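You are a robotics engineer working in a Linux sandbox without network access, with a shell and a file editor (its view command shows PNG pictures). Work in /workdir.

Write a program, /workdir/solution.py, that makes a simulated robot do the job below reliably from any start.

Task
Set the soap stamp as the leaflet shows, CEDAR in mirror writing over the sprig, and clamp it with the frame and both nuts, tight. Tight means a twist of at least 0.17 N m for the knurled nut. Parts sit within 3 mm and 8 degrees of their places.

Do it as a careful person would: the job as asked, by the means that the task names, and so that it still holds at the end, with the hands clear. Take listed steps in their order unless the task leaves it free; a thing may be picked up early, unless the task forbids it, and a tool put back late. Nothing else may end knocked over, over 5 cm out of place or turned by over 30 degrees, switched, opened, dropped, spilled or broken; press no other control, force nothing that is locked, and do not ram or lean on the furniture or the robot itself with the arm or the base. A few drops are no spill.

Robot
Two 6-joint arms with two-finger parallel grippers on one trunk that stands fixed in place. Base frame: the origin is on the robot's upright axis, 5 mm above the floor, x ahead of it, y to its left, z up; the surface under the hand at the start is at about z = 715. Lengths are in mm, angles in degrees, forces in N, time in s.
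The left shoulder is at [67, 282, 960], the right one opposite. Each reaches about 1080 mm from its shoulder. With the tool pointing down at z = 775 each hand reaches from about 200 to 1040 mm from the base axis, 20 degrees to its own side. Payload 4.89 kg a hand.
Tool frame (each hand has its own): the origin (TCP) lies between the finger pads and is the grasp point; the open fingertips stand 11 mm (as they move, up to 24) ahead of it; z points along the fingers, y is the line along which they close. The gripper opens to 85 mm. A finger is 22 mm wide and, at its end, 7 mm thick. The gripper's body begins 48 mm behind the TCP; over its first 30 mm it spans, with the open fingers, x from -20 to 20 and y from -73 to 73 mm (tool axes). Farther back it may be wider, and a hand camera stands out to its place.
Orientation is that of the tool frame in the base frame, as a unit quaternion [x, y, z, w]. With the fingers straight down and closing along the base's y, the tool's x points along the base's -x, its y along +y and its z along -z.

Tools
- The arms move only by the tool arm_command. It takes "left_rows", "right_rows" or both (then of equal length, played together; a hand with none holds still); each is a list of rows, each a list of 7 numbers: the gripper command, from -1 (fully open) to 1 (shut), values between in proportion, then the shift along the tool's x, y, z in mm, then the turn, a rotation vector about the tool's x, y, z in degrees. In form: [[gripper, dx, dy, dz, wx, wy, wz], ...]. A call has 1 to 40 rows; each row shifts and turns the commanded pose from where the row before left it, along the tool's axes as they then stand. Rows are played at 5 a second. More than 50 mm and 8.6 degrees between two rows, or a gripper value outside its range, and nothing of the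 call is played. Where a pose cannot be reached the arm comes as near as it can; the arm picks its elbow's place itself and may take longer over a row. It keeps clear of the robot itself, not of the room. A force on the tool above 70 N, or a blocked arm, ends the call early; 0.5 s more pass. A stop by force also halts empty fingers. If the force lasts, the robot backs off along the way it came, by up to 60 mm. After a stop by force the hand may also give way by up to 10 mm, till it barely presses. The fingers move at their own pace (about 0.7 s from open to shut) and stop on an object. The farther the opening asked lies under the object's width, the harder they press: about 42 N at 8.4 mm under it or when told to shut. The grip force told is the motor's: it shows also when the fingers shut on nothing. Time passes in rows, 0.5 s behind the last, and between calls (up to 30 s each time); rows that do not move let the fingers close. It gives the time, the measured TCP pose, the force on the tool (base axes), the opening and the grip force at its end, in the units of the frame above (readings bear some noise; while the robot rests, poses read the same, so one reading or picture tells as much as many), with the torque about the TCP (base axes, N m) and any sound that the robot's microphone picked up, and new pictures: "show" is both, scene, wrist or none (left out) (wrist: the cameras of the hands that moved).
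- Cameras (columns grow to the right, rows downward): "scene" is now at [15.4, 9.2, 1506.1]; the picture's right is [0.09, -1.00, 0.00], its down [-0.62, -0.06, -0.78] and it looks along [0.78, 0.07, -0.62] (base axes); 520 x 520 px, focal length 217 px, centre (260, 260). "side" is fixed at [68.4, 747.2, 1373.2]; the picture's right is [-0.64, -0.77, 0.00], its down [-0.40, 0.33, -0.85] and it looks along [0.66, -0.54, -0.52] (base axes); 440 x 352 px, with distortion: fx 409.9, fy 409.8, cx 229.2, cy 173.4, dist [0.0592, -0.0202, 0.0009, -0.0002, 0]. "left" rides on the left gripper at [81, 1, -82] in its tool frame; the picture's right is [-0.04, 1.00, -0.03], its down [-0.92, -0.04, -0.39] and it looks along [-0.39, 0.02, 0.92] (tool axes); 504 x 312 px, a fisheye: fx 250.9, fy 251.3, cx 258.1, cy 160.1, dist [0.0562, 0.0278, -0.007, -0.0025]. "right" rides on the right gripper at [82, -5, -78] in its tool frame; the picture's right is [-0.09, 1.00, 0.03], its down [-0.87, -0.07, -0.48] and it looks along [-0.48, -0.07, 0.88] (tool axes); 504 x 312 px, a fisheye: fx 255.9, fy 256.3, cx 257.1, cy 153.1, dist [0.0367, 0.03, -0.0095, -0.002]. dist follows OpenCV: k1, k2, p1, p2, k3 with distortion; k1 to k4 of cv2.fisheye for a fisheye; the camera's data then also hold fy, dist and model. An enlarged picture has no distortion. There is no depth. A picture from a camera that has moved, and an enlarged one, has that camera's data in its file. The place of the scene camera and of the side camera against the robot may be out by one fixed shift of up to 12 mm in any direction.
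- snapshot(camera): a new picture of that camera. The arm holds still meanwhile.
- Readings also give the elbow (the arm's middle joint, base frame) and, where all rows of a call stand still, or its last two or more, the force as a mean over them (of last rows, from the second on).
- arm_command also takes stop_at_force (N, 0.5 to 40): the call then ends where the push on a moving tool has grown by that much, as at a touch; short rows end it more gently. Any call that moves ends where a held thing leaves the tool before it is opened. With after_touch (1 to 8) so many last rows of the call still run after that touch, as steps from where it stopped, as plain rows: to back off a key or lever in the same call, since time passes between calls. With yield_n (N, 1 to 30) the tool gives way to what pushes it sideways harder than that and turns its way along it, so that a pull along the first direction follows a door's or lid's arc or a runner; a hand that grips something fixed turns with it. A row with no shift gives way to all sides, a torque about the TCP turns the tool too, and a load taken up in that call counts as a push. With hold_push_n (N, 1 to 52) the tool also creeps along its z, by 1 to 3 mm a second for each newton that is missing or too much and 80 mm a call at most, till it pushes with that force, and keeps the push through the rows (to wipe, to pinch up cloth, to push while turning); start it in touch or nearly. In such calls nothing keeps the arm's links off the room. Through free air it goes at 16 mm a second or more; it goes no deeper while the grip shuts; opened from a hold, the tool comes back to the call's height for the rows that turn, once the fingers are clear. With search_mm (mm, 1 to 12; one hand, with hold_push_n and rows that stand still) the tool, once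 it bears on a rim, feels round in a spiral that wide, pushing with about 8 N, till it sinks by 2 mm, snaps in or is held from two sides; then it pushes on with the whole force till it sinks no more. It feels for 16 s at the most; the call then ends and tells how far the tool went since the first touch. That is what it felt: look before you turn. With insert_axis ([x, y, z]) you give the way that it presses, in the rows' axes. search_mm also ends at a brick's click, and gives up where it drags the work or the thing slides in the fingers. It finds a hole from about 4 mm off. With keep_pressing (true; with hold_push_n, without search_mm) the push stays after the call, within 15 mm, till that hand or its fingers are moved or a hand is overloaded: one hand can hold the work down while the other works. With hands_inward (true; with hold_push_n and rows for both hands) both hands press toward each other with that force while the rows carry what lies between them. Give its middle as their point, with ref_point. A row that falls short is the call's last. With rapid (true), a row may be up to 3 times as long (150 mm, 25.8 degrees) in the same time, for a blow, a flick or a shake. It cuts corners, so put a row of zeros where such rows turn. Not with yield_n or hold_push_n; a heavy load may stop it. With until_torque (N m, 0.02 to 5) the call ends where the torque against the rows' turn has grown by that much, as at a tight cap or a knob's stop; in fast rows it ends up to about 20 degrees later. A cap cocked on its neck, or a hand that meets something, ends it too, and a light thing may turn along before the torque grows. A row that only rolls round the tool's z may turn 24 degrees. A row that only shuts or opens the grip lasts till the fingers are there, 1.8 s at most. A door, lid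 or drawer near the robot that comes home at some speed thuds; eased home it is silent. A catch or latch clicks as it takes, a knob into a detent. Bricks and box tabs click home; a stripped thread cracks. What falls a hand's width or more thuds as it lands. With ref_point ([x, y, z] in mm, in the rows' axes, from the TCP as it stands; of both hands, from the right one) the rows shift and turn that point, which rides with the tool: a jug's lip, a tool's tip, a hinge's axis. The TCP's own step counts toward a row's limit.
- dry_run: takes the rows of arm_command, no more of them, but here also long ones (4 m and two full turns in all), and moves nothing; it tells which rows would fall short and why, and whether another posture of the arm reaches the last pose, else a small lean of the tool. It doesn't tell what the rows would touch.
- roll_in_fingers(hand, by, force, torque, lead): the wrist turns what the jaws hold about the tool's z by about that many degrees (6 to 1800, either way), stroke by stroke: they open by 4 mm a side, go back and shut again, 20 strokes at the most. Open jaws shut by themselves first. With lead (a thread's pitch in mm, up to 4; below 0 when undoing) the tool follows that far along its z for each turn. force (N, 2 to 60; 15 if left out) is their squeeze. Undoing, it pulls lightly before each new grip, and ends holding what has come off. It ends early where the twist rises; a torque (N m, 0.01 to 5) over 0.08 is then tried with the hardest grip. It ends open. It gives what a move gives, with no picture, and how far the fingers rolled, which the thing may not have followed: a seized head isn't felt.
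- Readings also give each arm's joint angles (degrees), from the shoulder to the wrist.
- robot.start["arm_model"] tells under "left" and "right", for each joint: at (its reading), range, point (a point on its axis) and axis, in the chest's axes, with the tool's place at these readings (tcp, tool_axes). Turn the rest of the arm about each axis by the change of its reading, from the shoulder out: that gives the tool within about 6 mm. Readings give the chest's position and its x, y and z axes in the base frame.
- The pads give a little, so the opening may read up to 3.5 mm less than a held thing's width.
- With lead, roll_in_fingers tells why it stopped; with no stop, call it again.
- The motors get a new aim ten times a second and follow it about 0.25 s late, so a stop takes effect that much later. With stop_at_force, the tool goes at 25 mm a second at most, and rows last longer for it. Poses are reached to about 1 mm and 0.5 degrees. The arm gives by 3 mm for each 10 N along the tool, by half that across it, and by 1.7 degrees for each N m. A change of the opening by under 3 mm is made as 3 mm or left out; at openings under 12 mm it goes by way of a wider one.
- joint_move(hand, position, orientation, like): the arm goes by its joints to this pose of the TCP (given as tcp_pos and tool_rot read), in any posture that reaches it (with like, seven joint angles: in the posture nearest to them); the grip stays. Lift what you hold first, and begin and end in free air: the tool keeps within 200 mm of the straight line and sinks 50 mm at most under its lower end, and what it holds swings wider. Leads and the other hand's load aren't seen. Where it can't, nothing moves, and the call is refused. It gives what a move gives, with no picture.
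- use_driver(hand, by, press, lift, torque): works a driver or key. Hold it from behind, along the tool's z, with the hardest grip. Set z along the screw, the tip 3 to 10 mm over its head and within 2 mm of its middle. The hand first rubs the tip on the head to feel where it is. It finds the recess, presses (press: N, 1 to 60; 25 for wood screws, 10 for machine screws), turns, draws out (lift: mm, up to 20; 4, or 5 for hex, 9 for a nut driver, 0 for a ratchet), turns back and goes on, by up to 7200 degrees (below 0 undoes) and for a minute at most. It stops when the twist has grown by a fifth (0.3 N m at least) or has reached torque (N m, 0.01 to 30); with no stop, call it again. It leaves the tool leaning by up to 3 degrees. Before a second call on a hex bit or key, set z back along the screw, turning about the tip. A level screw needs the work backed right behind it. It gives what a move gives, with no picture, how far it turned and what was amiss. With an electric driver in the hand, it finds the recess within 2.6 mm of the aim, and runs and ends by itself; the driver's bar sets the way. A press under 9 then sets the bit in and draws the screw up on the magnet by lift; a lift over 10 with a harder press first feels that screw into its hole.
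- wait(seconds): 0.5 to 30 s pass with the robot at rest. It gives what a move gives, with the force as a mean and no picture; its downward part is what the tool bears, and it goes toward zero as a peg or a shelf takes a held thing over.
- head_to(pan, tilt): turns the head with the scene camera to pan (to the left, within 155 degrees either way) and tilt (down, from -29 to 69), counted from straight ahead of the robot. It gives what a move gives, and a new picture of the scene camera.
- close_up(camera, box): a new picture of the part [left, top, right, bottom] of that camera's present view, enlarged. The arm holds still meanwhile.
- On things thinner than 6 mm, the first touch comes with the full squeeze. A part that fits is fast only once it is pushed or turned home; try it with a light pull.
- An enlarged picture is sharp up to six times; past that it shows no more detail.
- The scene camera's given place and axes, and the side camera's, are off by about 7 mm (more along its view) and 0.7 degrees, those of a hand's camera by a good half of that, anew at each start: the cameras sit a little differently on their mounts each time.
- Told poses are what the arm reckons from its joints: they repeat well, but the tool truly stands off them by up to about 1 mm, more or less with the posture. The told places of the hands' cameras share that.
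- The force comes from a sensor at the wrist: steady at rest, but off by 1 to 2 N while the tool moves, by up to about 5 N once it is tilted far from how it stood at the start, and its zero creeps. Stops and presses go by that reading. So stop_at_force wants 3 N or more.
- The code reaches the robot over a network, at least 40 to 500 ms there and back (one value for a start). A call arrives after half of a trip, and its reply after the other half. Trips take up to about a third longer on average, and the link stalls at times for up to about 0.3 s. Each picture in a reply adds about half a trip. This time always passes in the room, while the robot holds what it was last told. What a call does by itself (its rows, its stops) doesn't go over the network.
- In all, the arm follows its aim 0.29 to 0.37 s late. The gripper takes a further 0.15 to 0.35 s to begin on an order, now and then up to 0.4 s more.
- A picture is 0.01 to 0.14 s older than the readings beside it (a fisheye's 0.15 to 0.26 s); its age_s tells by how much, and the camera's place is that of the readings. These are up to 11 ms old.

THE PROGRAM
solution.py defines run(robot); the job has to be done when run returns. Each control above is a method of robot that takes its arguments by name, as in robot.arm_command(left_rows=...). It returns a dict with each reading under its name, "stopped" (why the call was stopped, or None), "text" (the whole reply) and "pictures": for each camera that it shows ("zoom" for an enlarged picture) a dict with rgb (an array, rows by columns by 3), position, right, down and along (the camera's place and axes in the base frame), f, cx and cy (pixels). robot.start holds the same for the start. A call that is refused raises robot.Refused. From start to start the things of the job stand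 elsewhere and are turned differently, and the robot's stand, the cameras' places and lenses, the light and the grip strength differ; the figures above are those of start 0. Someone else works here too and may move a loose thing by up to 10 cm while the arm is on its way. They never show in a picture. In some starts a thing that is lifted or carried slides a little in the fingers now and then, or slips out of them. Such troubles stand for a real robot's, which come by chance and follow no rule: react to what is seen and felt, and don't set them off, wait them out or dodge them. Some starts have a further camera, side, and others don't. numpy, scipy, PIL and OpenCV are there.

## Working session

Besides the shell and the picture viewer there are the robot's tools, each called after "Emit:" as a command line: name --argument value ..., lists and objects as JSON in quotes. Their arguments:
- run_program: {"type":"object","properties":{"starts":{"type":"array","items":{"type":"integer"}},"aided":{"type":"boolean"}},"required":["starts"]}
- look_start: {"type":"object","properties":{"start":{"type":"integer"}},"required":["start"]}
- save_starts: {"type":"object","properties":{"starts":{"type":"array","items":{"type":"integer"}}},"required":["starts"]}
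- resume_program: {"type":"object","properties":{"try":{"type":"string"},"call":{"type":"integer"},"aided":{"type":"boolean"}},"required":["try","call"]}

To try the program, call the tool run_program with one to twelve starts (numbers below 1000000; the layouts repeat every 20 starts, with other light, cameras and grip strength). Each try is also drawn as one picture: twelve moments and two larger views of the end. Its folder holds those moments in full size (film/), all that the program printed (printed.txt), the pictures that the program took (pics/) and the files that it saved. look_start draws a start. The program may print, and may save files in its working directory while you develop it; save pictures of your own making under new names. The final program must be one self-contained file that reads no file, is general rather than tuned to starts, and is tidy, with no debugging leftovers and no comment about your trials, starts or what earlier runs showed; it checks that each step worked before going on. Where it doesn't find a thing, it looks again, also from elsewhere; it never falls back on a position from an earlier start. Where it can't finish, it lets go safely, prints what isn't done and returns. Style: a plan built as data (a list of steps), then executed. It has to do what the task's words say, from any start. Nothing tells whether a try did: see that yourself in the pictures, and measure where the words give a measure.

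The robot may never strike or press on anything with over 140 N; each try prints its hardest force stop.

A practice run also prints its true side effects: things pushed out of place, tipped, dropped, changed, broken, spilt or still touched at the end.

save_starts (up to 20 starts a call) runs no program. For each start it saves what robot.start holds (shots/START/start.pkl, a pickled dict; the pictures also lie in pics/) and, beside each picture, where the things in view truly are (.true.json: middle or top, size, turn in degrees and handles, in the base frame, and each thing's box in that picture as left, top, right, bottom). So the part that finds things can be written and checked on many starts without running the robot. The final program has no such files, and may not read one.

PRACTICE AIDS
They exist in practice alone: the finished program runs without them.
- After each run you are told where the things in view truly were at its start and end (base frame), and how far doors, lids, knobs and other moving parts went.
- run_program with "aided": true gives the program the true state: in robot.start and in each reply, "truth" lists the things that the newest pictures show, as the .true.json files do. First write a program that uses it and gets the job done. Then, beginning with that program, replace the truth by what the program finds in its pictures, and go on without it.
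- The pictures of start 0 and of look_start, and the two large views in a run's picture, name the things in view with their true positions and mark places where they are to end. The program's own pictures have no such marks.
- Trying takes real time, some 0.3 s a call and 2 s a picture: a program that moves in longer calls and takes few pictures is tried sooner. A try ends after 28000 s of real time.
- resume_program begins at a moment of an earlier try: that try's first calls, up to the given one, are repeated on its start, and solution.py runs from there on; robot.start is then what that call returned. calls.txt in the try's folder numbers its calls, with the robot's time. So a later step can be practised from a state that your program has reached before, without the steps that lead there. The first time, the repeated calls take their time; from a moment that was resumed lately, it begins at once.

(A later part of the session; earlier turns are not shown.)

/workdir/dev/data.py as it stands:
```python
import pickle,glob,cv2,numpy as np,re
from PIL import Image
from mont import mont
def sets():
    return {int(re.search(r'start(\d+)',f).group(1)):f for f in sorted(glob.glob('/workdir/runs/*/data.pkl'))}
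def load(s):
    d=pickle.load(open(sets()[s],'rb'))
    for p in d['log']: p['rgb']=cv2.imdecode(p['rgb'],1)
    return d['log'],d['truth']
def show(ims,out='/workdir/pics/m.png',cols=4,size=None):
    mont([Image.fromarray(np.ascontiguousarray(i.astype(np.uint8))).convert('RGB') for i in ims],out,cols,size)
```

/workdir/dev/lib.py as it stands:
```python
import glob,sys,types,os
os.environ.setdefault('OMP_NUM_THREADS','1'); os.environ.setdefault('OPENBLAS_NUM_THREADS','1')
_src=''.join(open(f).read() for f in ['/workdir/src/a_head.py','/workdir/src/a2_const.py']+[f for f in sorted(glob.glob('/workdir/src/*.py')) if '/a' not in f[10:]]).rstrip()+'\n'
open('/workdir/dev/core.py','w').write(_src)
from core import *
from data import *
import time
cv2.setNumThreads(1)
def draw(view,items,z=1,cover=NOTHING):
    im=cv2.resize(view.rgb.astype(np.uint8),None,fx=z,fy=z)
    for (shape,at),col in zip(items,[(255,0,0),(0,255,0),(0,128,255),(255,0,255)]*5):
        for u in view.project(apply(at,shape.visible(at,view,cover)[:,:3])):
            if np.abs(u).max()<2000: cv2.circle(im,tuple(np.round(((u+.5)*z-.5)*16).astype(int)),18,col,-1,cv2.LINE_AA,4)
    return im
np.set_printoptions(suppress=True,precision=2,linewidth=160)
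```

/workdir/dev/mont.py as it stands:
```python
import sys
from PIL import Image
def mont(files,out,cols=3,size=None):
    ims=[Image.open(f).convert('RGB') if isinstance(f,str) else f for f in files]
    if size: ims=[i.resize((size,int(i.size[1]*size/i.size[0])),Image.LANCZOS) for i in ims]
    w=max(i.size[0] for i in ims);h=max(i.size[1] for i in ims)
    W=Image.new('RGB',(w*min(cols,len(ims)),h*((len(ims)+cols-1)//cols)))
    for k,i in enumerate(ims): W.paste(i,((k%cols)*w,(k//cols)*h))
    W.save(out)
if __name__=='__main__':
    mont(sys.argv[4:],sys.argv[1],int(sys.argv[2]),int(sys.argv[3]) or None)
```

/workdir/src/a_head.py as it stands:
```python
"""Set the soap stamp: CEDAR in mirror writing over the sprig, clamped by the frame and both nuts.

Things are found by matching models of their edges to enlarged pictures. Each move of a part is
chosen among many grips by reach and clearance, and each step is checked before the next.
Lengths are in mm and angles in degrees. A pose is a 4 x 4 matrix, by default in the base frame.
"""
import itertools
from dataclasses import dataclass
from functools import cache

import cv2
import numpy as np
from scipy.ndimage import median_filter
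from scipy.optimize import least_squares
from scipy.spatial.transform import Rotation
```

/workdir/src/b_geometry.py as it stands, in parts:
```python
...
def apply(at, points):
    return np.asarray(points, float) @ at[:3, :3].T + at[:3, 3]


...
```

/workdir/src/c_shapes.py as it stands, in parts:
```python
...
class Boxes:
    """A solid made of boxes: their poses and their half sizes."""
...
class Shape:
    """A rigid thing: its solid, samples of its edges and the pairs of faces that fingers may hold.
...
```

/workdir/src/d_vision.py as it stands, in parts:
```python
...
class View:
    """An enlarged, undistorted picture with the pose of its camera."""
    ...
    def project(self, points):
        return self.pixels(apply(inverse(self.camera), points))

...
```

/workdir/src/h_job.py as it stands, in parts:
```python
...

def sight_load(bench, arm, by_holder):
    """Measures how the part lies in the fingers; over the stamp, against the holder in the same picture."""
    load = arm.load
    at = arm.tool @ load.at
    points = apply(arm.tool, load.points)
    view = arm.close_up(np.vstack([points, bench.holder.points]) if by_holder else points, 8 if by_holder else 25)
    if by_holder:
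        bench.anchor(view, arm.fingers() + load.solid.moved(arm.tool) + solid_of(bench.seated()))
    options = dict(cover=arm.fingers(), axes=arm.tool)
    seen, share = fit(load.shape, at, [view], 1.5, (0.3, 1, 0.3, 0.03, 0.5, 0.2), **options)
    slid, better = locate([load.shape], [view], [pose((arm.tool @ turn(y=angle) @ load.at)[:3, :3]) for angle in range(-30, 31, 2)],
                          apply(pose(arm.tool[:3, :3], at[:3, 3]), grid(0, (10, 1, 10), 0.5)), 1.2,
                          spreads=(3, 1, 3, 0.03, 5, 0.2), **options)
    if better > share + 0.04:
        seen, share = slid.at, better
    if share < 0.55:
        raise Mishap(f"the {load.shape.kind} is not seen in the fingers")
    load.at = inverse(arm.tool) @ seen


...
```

```bash
cd /workdir/dev && cat > ev.py <<'E'
"""python ev.py RUN ev ev ... [z=1] [crop=1] -> pics/m.png"""
from lib import *
import sys
def trace(run):
    d=pickle.load(open(sorted(glob.glob('/workdir/runs/*%s/trace.pkl'%run))[-1],'rb')); return d
def getview(d,n,cam=None):
    p=dict(d['pics'][n]); p['rgb']=cv2.imdecode(p['rgb'],1); v=View(p,p['error'])
    if cam is not None: v.camera=cam
    return v
def event(d,k):
    e=d['events'][k]
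    return Shape(e['kind'],Boxes(*e['solid']),e['edges']),e['at'],[getview(d,n,c) for n,c in e['views']],Boxes(*e['cover']),e
if __name__=='__main__':
    o=dict(a.split('=') for a in sys.argv[2:] if '=' in a)
    d=trace(sys.argv[1]); ims=[]
    for k in [a for a in sys.argv[2:] if '=' not in a]:
        if k[0]=='p': ims.append(getview(d,int(k[1:])).rgb); continue
        sh,at,views,cover,e=event(d,int(k))
        for v in views:
            if 'crop' in o:
                u=v.project(apply(at,sh.points)); c=(u.min(0)+u.max(0))/2; h=(u.max(0)-u.min(0)).max()*float(o['crop'])/2
                z=max(1,round(250/h)); im=draw(v,[(sh,at)],z,cover)
                ims.append(cv2.getRectSubPix(im,(500,500),tuple(float(x) for x in c*z)))
            else: ims.append(draw(v,[(sh,at)],1,cover))
    show(ims,cols=int(o.get('cols',4)),size=int(o.get('size',0)) or None)
E
cd ..; grep -E "check_stamp|sign|PRINT" runs/010_start5/trace.txt | cut -c1-150 | tr -s ' '| sed -n '8,40p'
```

```text
 155 620 PRINT done: set the letter A
 180 719 fit check_stamp letter 0.71 moved [ 0.05 -0.04 0.15 -0.08 -0.17 -0.4 ] at [-25.41 12.09 7.91] ev44
 180 719 sign R 0.92
 180 719 fit check_stamp letter 0.70 moved [ 0.22 -0.42 0.55 -0.28 -0.01 0.08] at [-12.85 11.71 7.96] ev45
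 180 719 sign A 0.91
 180 719 fit check_stamp letter 0.58 moved [ 0.56 -0.03 1.88 -0.21 0.09 0.09] at [-2.84 12.06 7.74] ev46
 180 719 sign D -0.13
 180 719 PRINT set the letter D: not seen in its seat: D
 254 1005 fit check_stamp letter 0.75 moved [ 0.02 0.29 -0.52 -0.02 0.17 0.22] at [-25.39 12.38 7.39] ev60
 254 1005 sign R 0.94
 254 1005 fit check_stamp letter 0.76 moved [ 0.11 0.37 -0.53 -0.1 -0.07 -0.03] at [-12.74 12.08 7.43] ev61
 254 1005 sign A 0.96
 254 1005 fit check_stamp letter 0.41 moved [ 1.19 -0.16 1.22 0.17 -0.05 0.07] at [-2.47 12.59 6.44] ev62
 254 1005 sign D 0.15
 254 1005 PRINT set the letter D: not seen in its seat: D
 328 1300 fit check_stamp letter 0.74 moved [ 0.08 0.06 -0.15 -0.05 0.15 0.18] at [-25.31 12.44 7.24] ev76
 328 1300 sign R 0.95
 328 1300 fit check_stamp letter 0.62 moved [ 0.44 0.15 -0.3 -0.13 -0.01 0.35] at [-12.3 12.23 7.13] ev77
 328 1300 sign A 0.85
 328 1300 fit check_stamp letter 0.76 moved [ 0.42 -0.26 -0.57 0.13 -0.01 -0.1 ] at [-0.57 12.24 7.2 ] ev78
 328 1300 sign D 0.94
 328 1300 PRINT done: set the letter D
 353 1424 fit check_stamp letter 0.74 moved [ 0.11 -0.02 0.01 -0.06 0.12 -0.28] at [-25.19 12.42 7.25] ev85
 353 1424 sign R 0.95
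 353 1424 fit check_stamp letter 0.62 moved [-0.12 0.05 -0.13 -0.1 0.14 -0.36] at [-12.42 12.28 7. ] ev86
 353 1424 sign A 0.88
 353 1424 fit check_stamp letter 0.65 moved [-0.37 0.12 -0.34 -0.27 0.01 -0.04] at [-0.94 12.37 6.86] ev87
 353 1424 sign D 0.89
 353 1424 fit check_stamp letter 0.71 moved [ 0.71 -0.7 -0.44 -0.01 0.18 -0.18] at [11.76 12.57 7.07] ev88
 353 1424 sign E 0.92
 353 1424 PRINT done: set the letter E
 378 1542 fit check_stamp letter 0.74 moved [-0.24 -0.32 0.53 0.02 -0.25 0.19] at [-25.44 12.1 7.78] ev95
 378 1542 sign R 0.94
```

```bash
cd /workdir/dev && grep -E "sight_load" ../runs/010_start*/trace.txt | cut -c1-130 | tr -s ' ' | cut -d: -f2- | cut -d' ' -f4- | paste - - | sed 's/sight_load//g'; python ev.py 010_start5 40 41 25 32 crop=1.5 cols=4
```

```text
fit  letter 0.83 moved [ 0.75 -0.06 -0.1 0.32 0. -0.09] at [-23.07 12.88 	locate  letter 0.83 [-22.97 17.42 42.97 -2.47 -0.15 0.07] ev29
fit  letter 0.82 moved [-0.21 -0.05 0.11 0. 0.22 -0.01] at [-11.16 14.15 	locate  letter 0.68 [-17.41 14.66 40.49 0.33 -2.68 0.04] ev36
fit  letter 0.77 moved [ 0.28 0.36 0.11 -0. -0.55 0. ] at [ 2.22 11.63 48	locate  letter 0.77 [ 4.66 11.05 45.1 0.02 -0.32 -0.01] ev44
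fit  letter 0.84 moved [ 0.16 0.57 -0.14 -0. 0.09 0.01] at [15.37 13.65 49	locate  letter 0.74 [ 9.58 13.59 41.59 0.25 -2.81 -0.12] ev53
fit  letter 0.86 moved [ 0.07 0.67 -0.07 -0. 0.1 0. ] at [25.53 12.89 49	locate  letter 0.75 [19.1 12.83 41.35 0.15 -3.26 -0.27] ev63
fit  sprig 0.87 moved [ 0.07 0.13 0.1 0.38 0. -0.08] at [ 0.75 -13.74 	locate  sprig 0.70 [ 1.46 -12.79 48.57 0.24 0.19 -0.32] ev74
fit  frame 0.88 moved [-0.25 -0.56 0.12 0. 0.17 0.53] at [ 0.25 0.56 39.	locate  frame 0.54 [ -1.72 1.18 36.84 -1.92 0.59 -179.29] ev86
fit  nut 0.83 moved [ 0.05 0.2 -0.09 0. 0.14 0. ] at [-70.24 1.54 34	locate  nut 0.84 [-70.3 1.81 34.35 0.08 0.31 -80.27] ev99
fit  nut 0.85 moved [-0.01 -0.44 0.09 0. -0.28 -0. ] at [ -0.84 -84.39 11	locate  nut 0.88 [ -0.02 -85.17 12.59 -0.96 -1.47 -53.69] ev120
fit  nut 0.83 moved [-0.19 0.32 0.02 0.06 -0.07 0. ] at [ 0.57 -83.39 10	locate  nut 0.70 [ 1.57 -81.54 8.39 2.5 3.28 -153.39] ev131
fit  nut 0.81 moved [-0.21 0.34 0.24 0. -0. -0. ] at [ 1.09 -83.01 10	locate  nut 0.77 [ 1.82 -81.82 8.63 1.91 1.12 -113.56] ev142
fit  nut 0.78 moved [-0.81 0.1 0.48 -0.01 0.01 -0. ] at [ 0.65 -82.75 10	locate  nut 0.68 [ 2.16 -80.35 7.33 2.84 4.63 -153.61] ev153
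fit  nut 0.77 moved [-0.36 0.59 0.04 -0.06 0.07 -0. ] at [ 0.68 -83.42 10	locate  nut 0.61 [ 2.68 -79.92 5.93 4.35 6.15 -153.34] ev164
fit  nut 0.79 moved [-0.2 0.52 0.19 -0.03 0.09 -0. ] at [ 0.26 -83.47 11	locate  nut 0.56 [ 2.94 -79. 5.08 6.33 6.03 -133.64] ev175
fit  nut 0.77 moved [-0.07 0.22 0.12 -0.02 0.04 -0. ] at [ 0.68 -82.94 10	locate  nut 0.57 [ 2.91 -78.73 4.83 5.68 5.8 -133.76] ev186
fit  nut 0.80 moved [-0.15 0.04 0.27 -0.06 0.07 -0. ] at [ 0.54 -83.33 10	locate  nut 0.57 [ 2.65 -79.8 6.02 4.59 5.85 -153.78] ev198
fit  nut 0.80 moved [ 0.58 -0.6 -0.64 -0.19 -0.11 0. ] at [ 0.77 -84.39 9	locate  nut 0.77 [ 1.4 -83.6 8.31 0.61 -0.1 -53.81] ev210
 nut 0.81 moved [-0.37 0.35 0.2 -0.03 0.04 -0. ] at [ 0.91 -83.43 10	 nut 0.58 [ 3.48 -78.92 4.76 5.68 8.16 -153.24] ev221
 nut 0.79 moved [-0.08 0.27 0.08 -0.03 0.04 0. ] at [ 0.8 -83.42 10	 nut 0.57 [ 3.2 -79.23 4.91 4.94 7.39 -153.34] ev232
 nut 0.77 moved [-0.25 0.4 0.14 -0.05 0.06 -0. ] at [ 0.88 -83.53 9	 nut 0.55 [ 3.89 -77.9 2.5 7.99 10.72 -153.18] ev243
 nut 0.77 moved [-0.25 0.38 0.11 -0.24 0.14 -0. ] at [ 0.31 -83.84 9	 nut 0.62 [ 1.8 -81.51 6.65 3.44 6.8 -173.71] ev254
 nut 0.77 moved [ 0.06 0.55 -0.17 0.05 -0.05 0. ] at [ 0.15 -83.87 10	 nut 0.56 [ 2.77 -79.09 4.32 6.46 8.07 -153.87] ev265
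 nut 0.75 moved [ 0.38 0.33 -0.1 0. 0.1 0. ] at [ 0.27 -83.34 9	 nut 0.64 [ 1.76 -81.28 6.98 3.62 2.38 -113.83] ev276
 nut 0.80 moved [-0.41 0.26 0.09 -0.04 0.02 -0. ] at [ 0.42 -83.2 9	 nut 0.61 [ 2.18 -79.84 5.18 3.54 6.78 -173.19] ev287
fit  letter 0.82 moved [-0.71 -0.03 -0.06 0.14 -0. -0. ] at [-23.3 12.38 	locate  letter 0.82 [-23.31 14.03 47.02 -0.67 0.09 0.14] ev26
fit  letter 0.87 moved [-0.12 0.35 -0. -0. -0.26 0.01] at [-10.17 11.67 	locate  letter 0.88 [-11.04 11.62 51.58 0.28 -0.91 -0.04] ev33
fit  letter 0.72 moved [-0.3 0.4 0.1 0. 0.34 0. ] at [ 1.87 14.14 49	locate  letter 0.84 [-2.24 14.12 45.39 -0.29 -2.25 0. ] ev41
fit  letter 0.79 moved [-0.06 0.12 -0.06 0. 0.64 -0. ] at [ 2.5 12.49 49	locate  letter 0.88 [-3.52 12.87 42.22 0.3 -1.29 -0.05] ev57
fit  letter 0.80 moved [-0.07 0.89 -0.03 0. 0.55 0.01] at [ 2.06 13.45 49	locate  letter 0.84 [-4.98 13.07 42.1 0.24 -6.38 0.07] ev73
fit  letter 0.87 moved [-0.02 0.7 -0.08 0. 0.59 0. ] at [14.14 14.13 49	locate  letter 0.85 [ 7.51 13.75 41.31 0.24 -2.34 0.11] ev82
fit  letter 0.66 moved [-0.13 0.05 0.05 0. 0.29 0. ] at [24.91 13.71 50	locate  letter 0.91 [25.89 14.45 53.26 0.05 -0.84 0.09] ev92
```

View /workdir/pics/m.png

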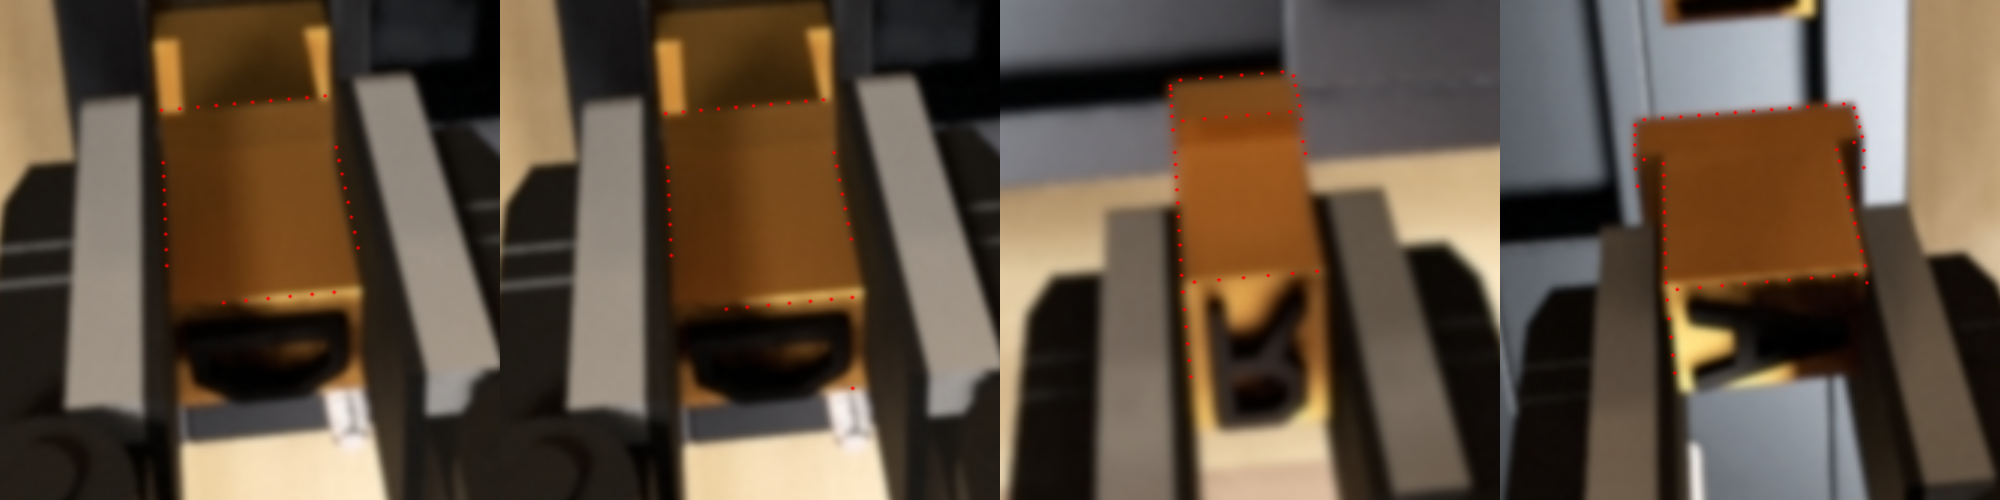

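```bash
cd /workdir && n=$(grep -n "done: set the letter C" runs/010_start0/trace.txt | cut -d: -f1); tail -n +$n runs/010_start0/trace.txt | grep -E "^ *[0-9]+ +[0-9]+ " | grep -v -E "check_stamp letter|sign [RADEC] 0.[89]|anchor|PRINT time|move take|locate" | cut -c1-175 | tr -s ' ' | head -56; grep -E "rolled|strokes|stopped" runs/010_start0/printed.txt
```

```text
 243 1154 PRINT done: set the letter C
 243 1157 choose_move -> ('sprig', 'right', 'grip', array([ -0. , -0. , -20.28, -0. , 0. , -90. ]), 'merit 1.20 open +14', 'pick', array([ 14., -0., -0., -10.]), 
 243 1157 take 
 244 1163 move travel l at [-533.94 -247.28 201.04] err [ 0.74 -2.55 -1.1 ] F [ 0.2 -0.7 -0.4] gap 85.1 
 246 1169 fit take sprig 0.90 moved [-0.25 0.07 -0. 0. -0. -0.16] at [220.13 -95.69 -4.55] ev71
 247 1172 move set_fingers r at [220.46 -95.68 55.64] err [0. 0. 0.] F [-0.2 0.2 -0.5] gap 59.2 
 251 1184 move set_fingers r at [219.73 -96.13 15.54] err [0. 0. 0.] F [-0.1 0. 0.3] gap 45.1 
 252 1188 lower_in 
 254 1197 fit sight_load sprig 0.87 moved [ 0.07 0.13 0.1 0.38 0. -0.08] at [ 0.75 -13.74 49.96] ev73
 255 1203 move lower_in r at [ 0.73 -15.59 22.35] err [ 0.67 -0.46 -0.5 ] F [ 0.4 -0.1 -1.9] gap 45.1 
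 256 1205 move lower_in r at [ -0.12 -14.37 20.25] err [-0.06 0.59 0.4 ] F [-0.4 0.4 -2. ] gap 45.1 
 257 1208 move lower_in r at [ -0.12 -15.41 16.95] err [-0.23 -0.4 -0.4 ] F [ 0.1 -0.2 -1.8] gap 45.1 
 258 1214 move lower_in r at [ -0.16 -14.95 7.34] err [-0.1 0.09 1. ] F [-3.5 -0.9 -0.1] gap 45.1 
 258 1214 let_go 
 259 1218 move set_fingers r at [ -0.53 -14.14 26.54] err [0. 0. 0.] F [-0.4 -0.3 -0.4] gap 54.4 
 260 1220 move let_go r at [ -0.34 -14.26 56.14] err [ 0.12 -0.11 -0.4 ] F [ 0.1 0.2 -0.8] gap 54.4 
 262 1224 move set_fingers r at [-25.74 -21.36 121.44] err [0. 0. 0.] F [ 0. 0. -0.8] gap 85.1 
 265 1231 fit check_stamp sprig 0.88 moved [-0.3 -0.23 -0.49 -0.06 0. -0.05] at [ -0.45 -15.19 6.85] ev82
 265 1231 sign sprig 0.84
 265 1231 PRINT done: set the sprig
 265 1243 choose_move -> ('frame', 'right', 'grip', array([ -0. , 0. , -17.57, 0. , 0. , 0. ]), 'merit 1.11 open +14', 'pick', array([10., -0., -0., 75.]), 187,
 265 1243 take 
 267 1258 fit take frame 0.86 moved [ 0.06 -0.1 0. -0. -0.01 0.05] at [243.98 59.7 -4.67] ev83
 268 1261 move set_fingers r at [244.78 58.89 52.54] err [0. 0. 0.] F [ 0.3 0.1 -0.4] gap 71.0 
 272 1274 move set_fingers r at [244.81 59.39 13.44] err [0. 0. 0.] F [-0.7 -0.6 0.2] gap 57.3 
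 273 1278 lower_in 
 275 1288 fit sight_load frame 0.88 moved [-0.25 -0.56 0.12 0. 0.17 0.53] at [ 0.25 0.56 39.75] ev85
 276 1292 move lower_in r at [ 0.16 -0.55 32.9 ] err [ 0.14 -0.45 -0.02] F [-0.2 -0.1 -1.5] gap 57.3 
 277 1295 move lower_in r at [ 0.33 0.44 30.1 ] err [0.3 0.54 0.18] F [-0.1 -0.3 -1.4] gap 57.3 
 278 1298 move lower_in r at [-0.8 -0.31 26.8 ] err [-0.86 -0.39 -0.62] F [ 0. 0.1 -1.7] gap 57.3 
 279 1309 move lower_in r at [-0.51 0.04 4. ] err [-0.44 -0.01 1.58] F [-1.3 -1. 4.1] gap 57.3 
 279 1309 let_go 
 280 1315 move set_fingers r at [ 0.03 -0.65 22.14] err [0. 0. 0.] F [0.1 0.1 0. ] gap 66.6 
 281 1317 move let_go r at [-0.38 -0.73 50.34] err [-0.41 0.1 -1.8 ] F [ 0. -0.1 -0.9] gap 66.6 
 283 1323 move set_fingers r at [-25.01 -21.01 120.24] err [0. 0. 0.] F [ 0.3 -0.5 -0.5] gap 85.1 
 286 1330 sign D 0.71
 286 1331 fit check_stamp sprig 0.85 moved [ 0.11 0.13 0.21 0.62 -0. -0.04] at [ -0.34 -15.06 7.07] ev94
 286 1331 sign sprig 0.82
 286 1331 fit check_stamp frame 0.87 moved [ 0.16 0.3 0.06 -0.44 0.04 -0.04] at [-0.67 -0.27 4.06] ev95
 286 1331 PRINT done: lay the frame on
 286 1343 choose_move -> ('nut', 'right', 'grip', array([ -0. , -0. , -21.79, -0. , -0. , -180. ]), 'merit 0.83 open +14', 'pick', array([10., 0., 0., -4.]), 
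 286 1343 take 
 288 1359 fit take nut 0.92 moved [-0.22 -0.38 -0. -0. -0. 0. ] at [259.11 -16.53 -14.68] ev96
 289 1361 move set_fingers r at [259.96 -16.22 47.24] err [0. 0. 0.] F [ 0.2 0.3 -0.5] gap 38.7 
 293 1375 move set_fingers r at [258.8 -17.15 7.34] err [0. 0. 0.] F [-0.3 -0.2 -0.4] gap 24.3 
 294 1380 lower_in 
 296 1391 fit sight_load nut 0.83 moved [ 0.05 0.2 -0.09 0. 0.14 0. ] at [-70.24 1.54 34.73] ev98
 297 1395 move lower_in r at [-69.93 0.16 29.47] err [ 0.52 0.09 -0.1 ] F [-0.2 0.2 -0.4] gap 23.7 
 298 1397 move lower_in r at [-71.36 -0.15 26.36] err [-0.69 -0.04 -0.2 ] F [ 0.3 -0.3 -0.8] gap 23.7 
 299 1401 move lower_in r at [-69.83 -0.13 24.06] err [ 0.8 -0.23 0. ] F [-0.1 -0.1 -0.2] gap 23.7 
 300 1408 move lower_in r at [-70.64 -0.18 20.06] err [-0. -0.28 1.5 ] F [-0.4 -1.5 -0.9] gap 23.7 stopped in row 5 (right hand): the force on the tool changed by as 
 300 1408 PRINT on stud 6.82076525090838 9.317251499955244 [-0.4 -1.5 -0.9]
 301 1550 roll {'hand': 'right', 'by': 1800, 'force': 20, 'torque': 0.26, 'lead': 1.0} None time_s: 1076.3 | left_tcp_pos: [397.5, 599.1, 948.9] | left_tool_rot: [-0.344, 
 302 1700 roll {'hand': 'right', 'by': 1800, 'force': 20, 'torque': 0.26, 'lead': 1.0} None time_s: 1139.4 | left_tcp_pos: [397.5, 599.1, 948.9] | left_tool_rot: [-0.344, 
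 303 1807 roll {'hand': 'right', 'by': 1800, 'force': 20, 'torque': 0.26, 'lead': 1.0} the twist at the wrist rose to the torque asked for time_s: 1186.9 | left_tcp_pos: [
 303 1807 let_go 
fingers rolled: 1030.0
strokes: 7 4.420765250908403
fingers rolled: 900.0
strokes: 6 1.9207652509084028
fingers rolled: 491.0
strokes: 5
stopped: the twist at the wrist rose to the torque asked for 0.12076525090833456
```

```bash
cd /workdir && grep -E "^ 31[01] " runs/010_start0/trace.txt | cut -c1-150 | tr -s ' ' | head -20; grep -c SOUND runs/010_start0/trace.txt; k=$(grep -E "^ 31[01] " runs/010_start0/trace.txt | grep -B1 "sign D" | head -1 | sed 's/.*ev//'); cd dev; python ev.py 010_start0 $k crop=4 && cp ../pics/m.png ../pics/a.png && python ev.py 010_start0 $k && python mont.py ../pics/m.png 2 0 ../pics/a.png ../pics/m.png
```

```text
 310 1826 fit anchor holder 0.89 moved [-0.75 -0.14 -0.15 -0.01 0.02 0.01] at [-0.75 -0.14 -0.15] ev100
 310 1826 fit anchor holder 0.89 moved [-0.39 -0.6 -0.29 -0.01 0.01 -0.01] at [-0.39 -0.6 -0.29] ev101
 310 1826 fit check_stamp letter 0.68 moved [-0.03 0.09 -0.13 0.07 -0.15 0.26] at [-26.34 13.45 6.63] ev102
 310 1826 sign R 0.89
 310 1826 fit check_stamp letter 0.63 moved [-0.06 0.03 -0.06 -0.01 -0.05 0.07] at [-13.58 13.62 5.82] ev103
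 310 1826 sign A 0.83
 310 1826 fit check_stamp letter 0.55 moved [-0.45 0.06 -0.17 -0.01 -0.06 0.03] at [-1.91 13.53 5.34] ev104
 310 1826 sign D 0.59
 310 1826 fit check_stamp letter 0.65 moved [-0.02 0. 0.02 0.08 -0.05 0.03] at [12.06 13.02 7.26] ev105
 310 1826 sign E 0.90
 310 1826 fit check_stamp letter 0.81 moved [-0.02 0.05 -0.12 -0.16 0. -0.19] at [26.42 12.6 7.57] ev106
 310 1826 sign C 0.89
 310 1826 fit check_stamp sprig 0.84 moved [-0.01 0.05 -0.07 0.19 0. 0.03] at [ -0.36 -15.01 6.99] ev107
 310 1827 sign sprig 0.83
 310 1827 fit check_stamp frame 0.86 moved [-0.02 -0.05 0.05 -0.3 0.05 -0.04] at [-0.65 -0.21 4.11] ev108
 310 1827 fit check_stamp nut 0.85 moved [-0.14 -0.81 0.1 0.24 0.04 0. ] at [-70.84 -0.02 13.45] ev109
 310 1827 PRINT screw the left nut tight: not seen in its seat: D
 310 1827 recover 
 310 1827 overviews False
 311 1833 move travel r at [ 664.07 -318.27 200.14] err [ 1.15 2.33 -2. ] F [-0.2 -0.6 -0.7] gap 85.1 
0
```

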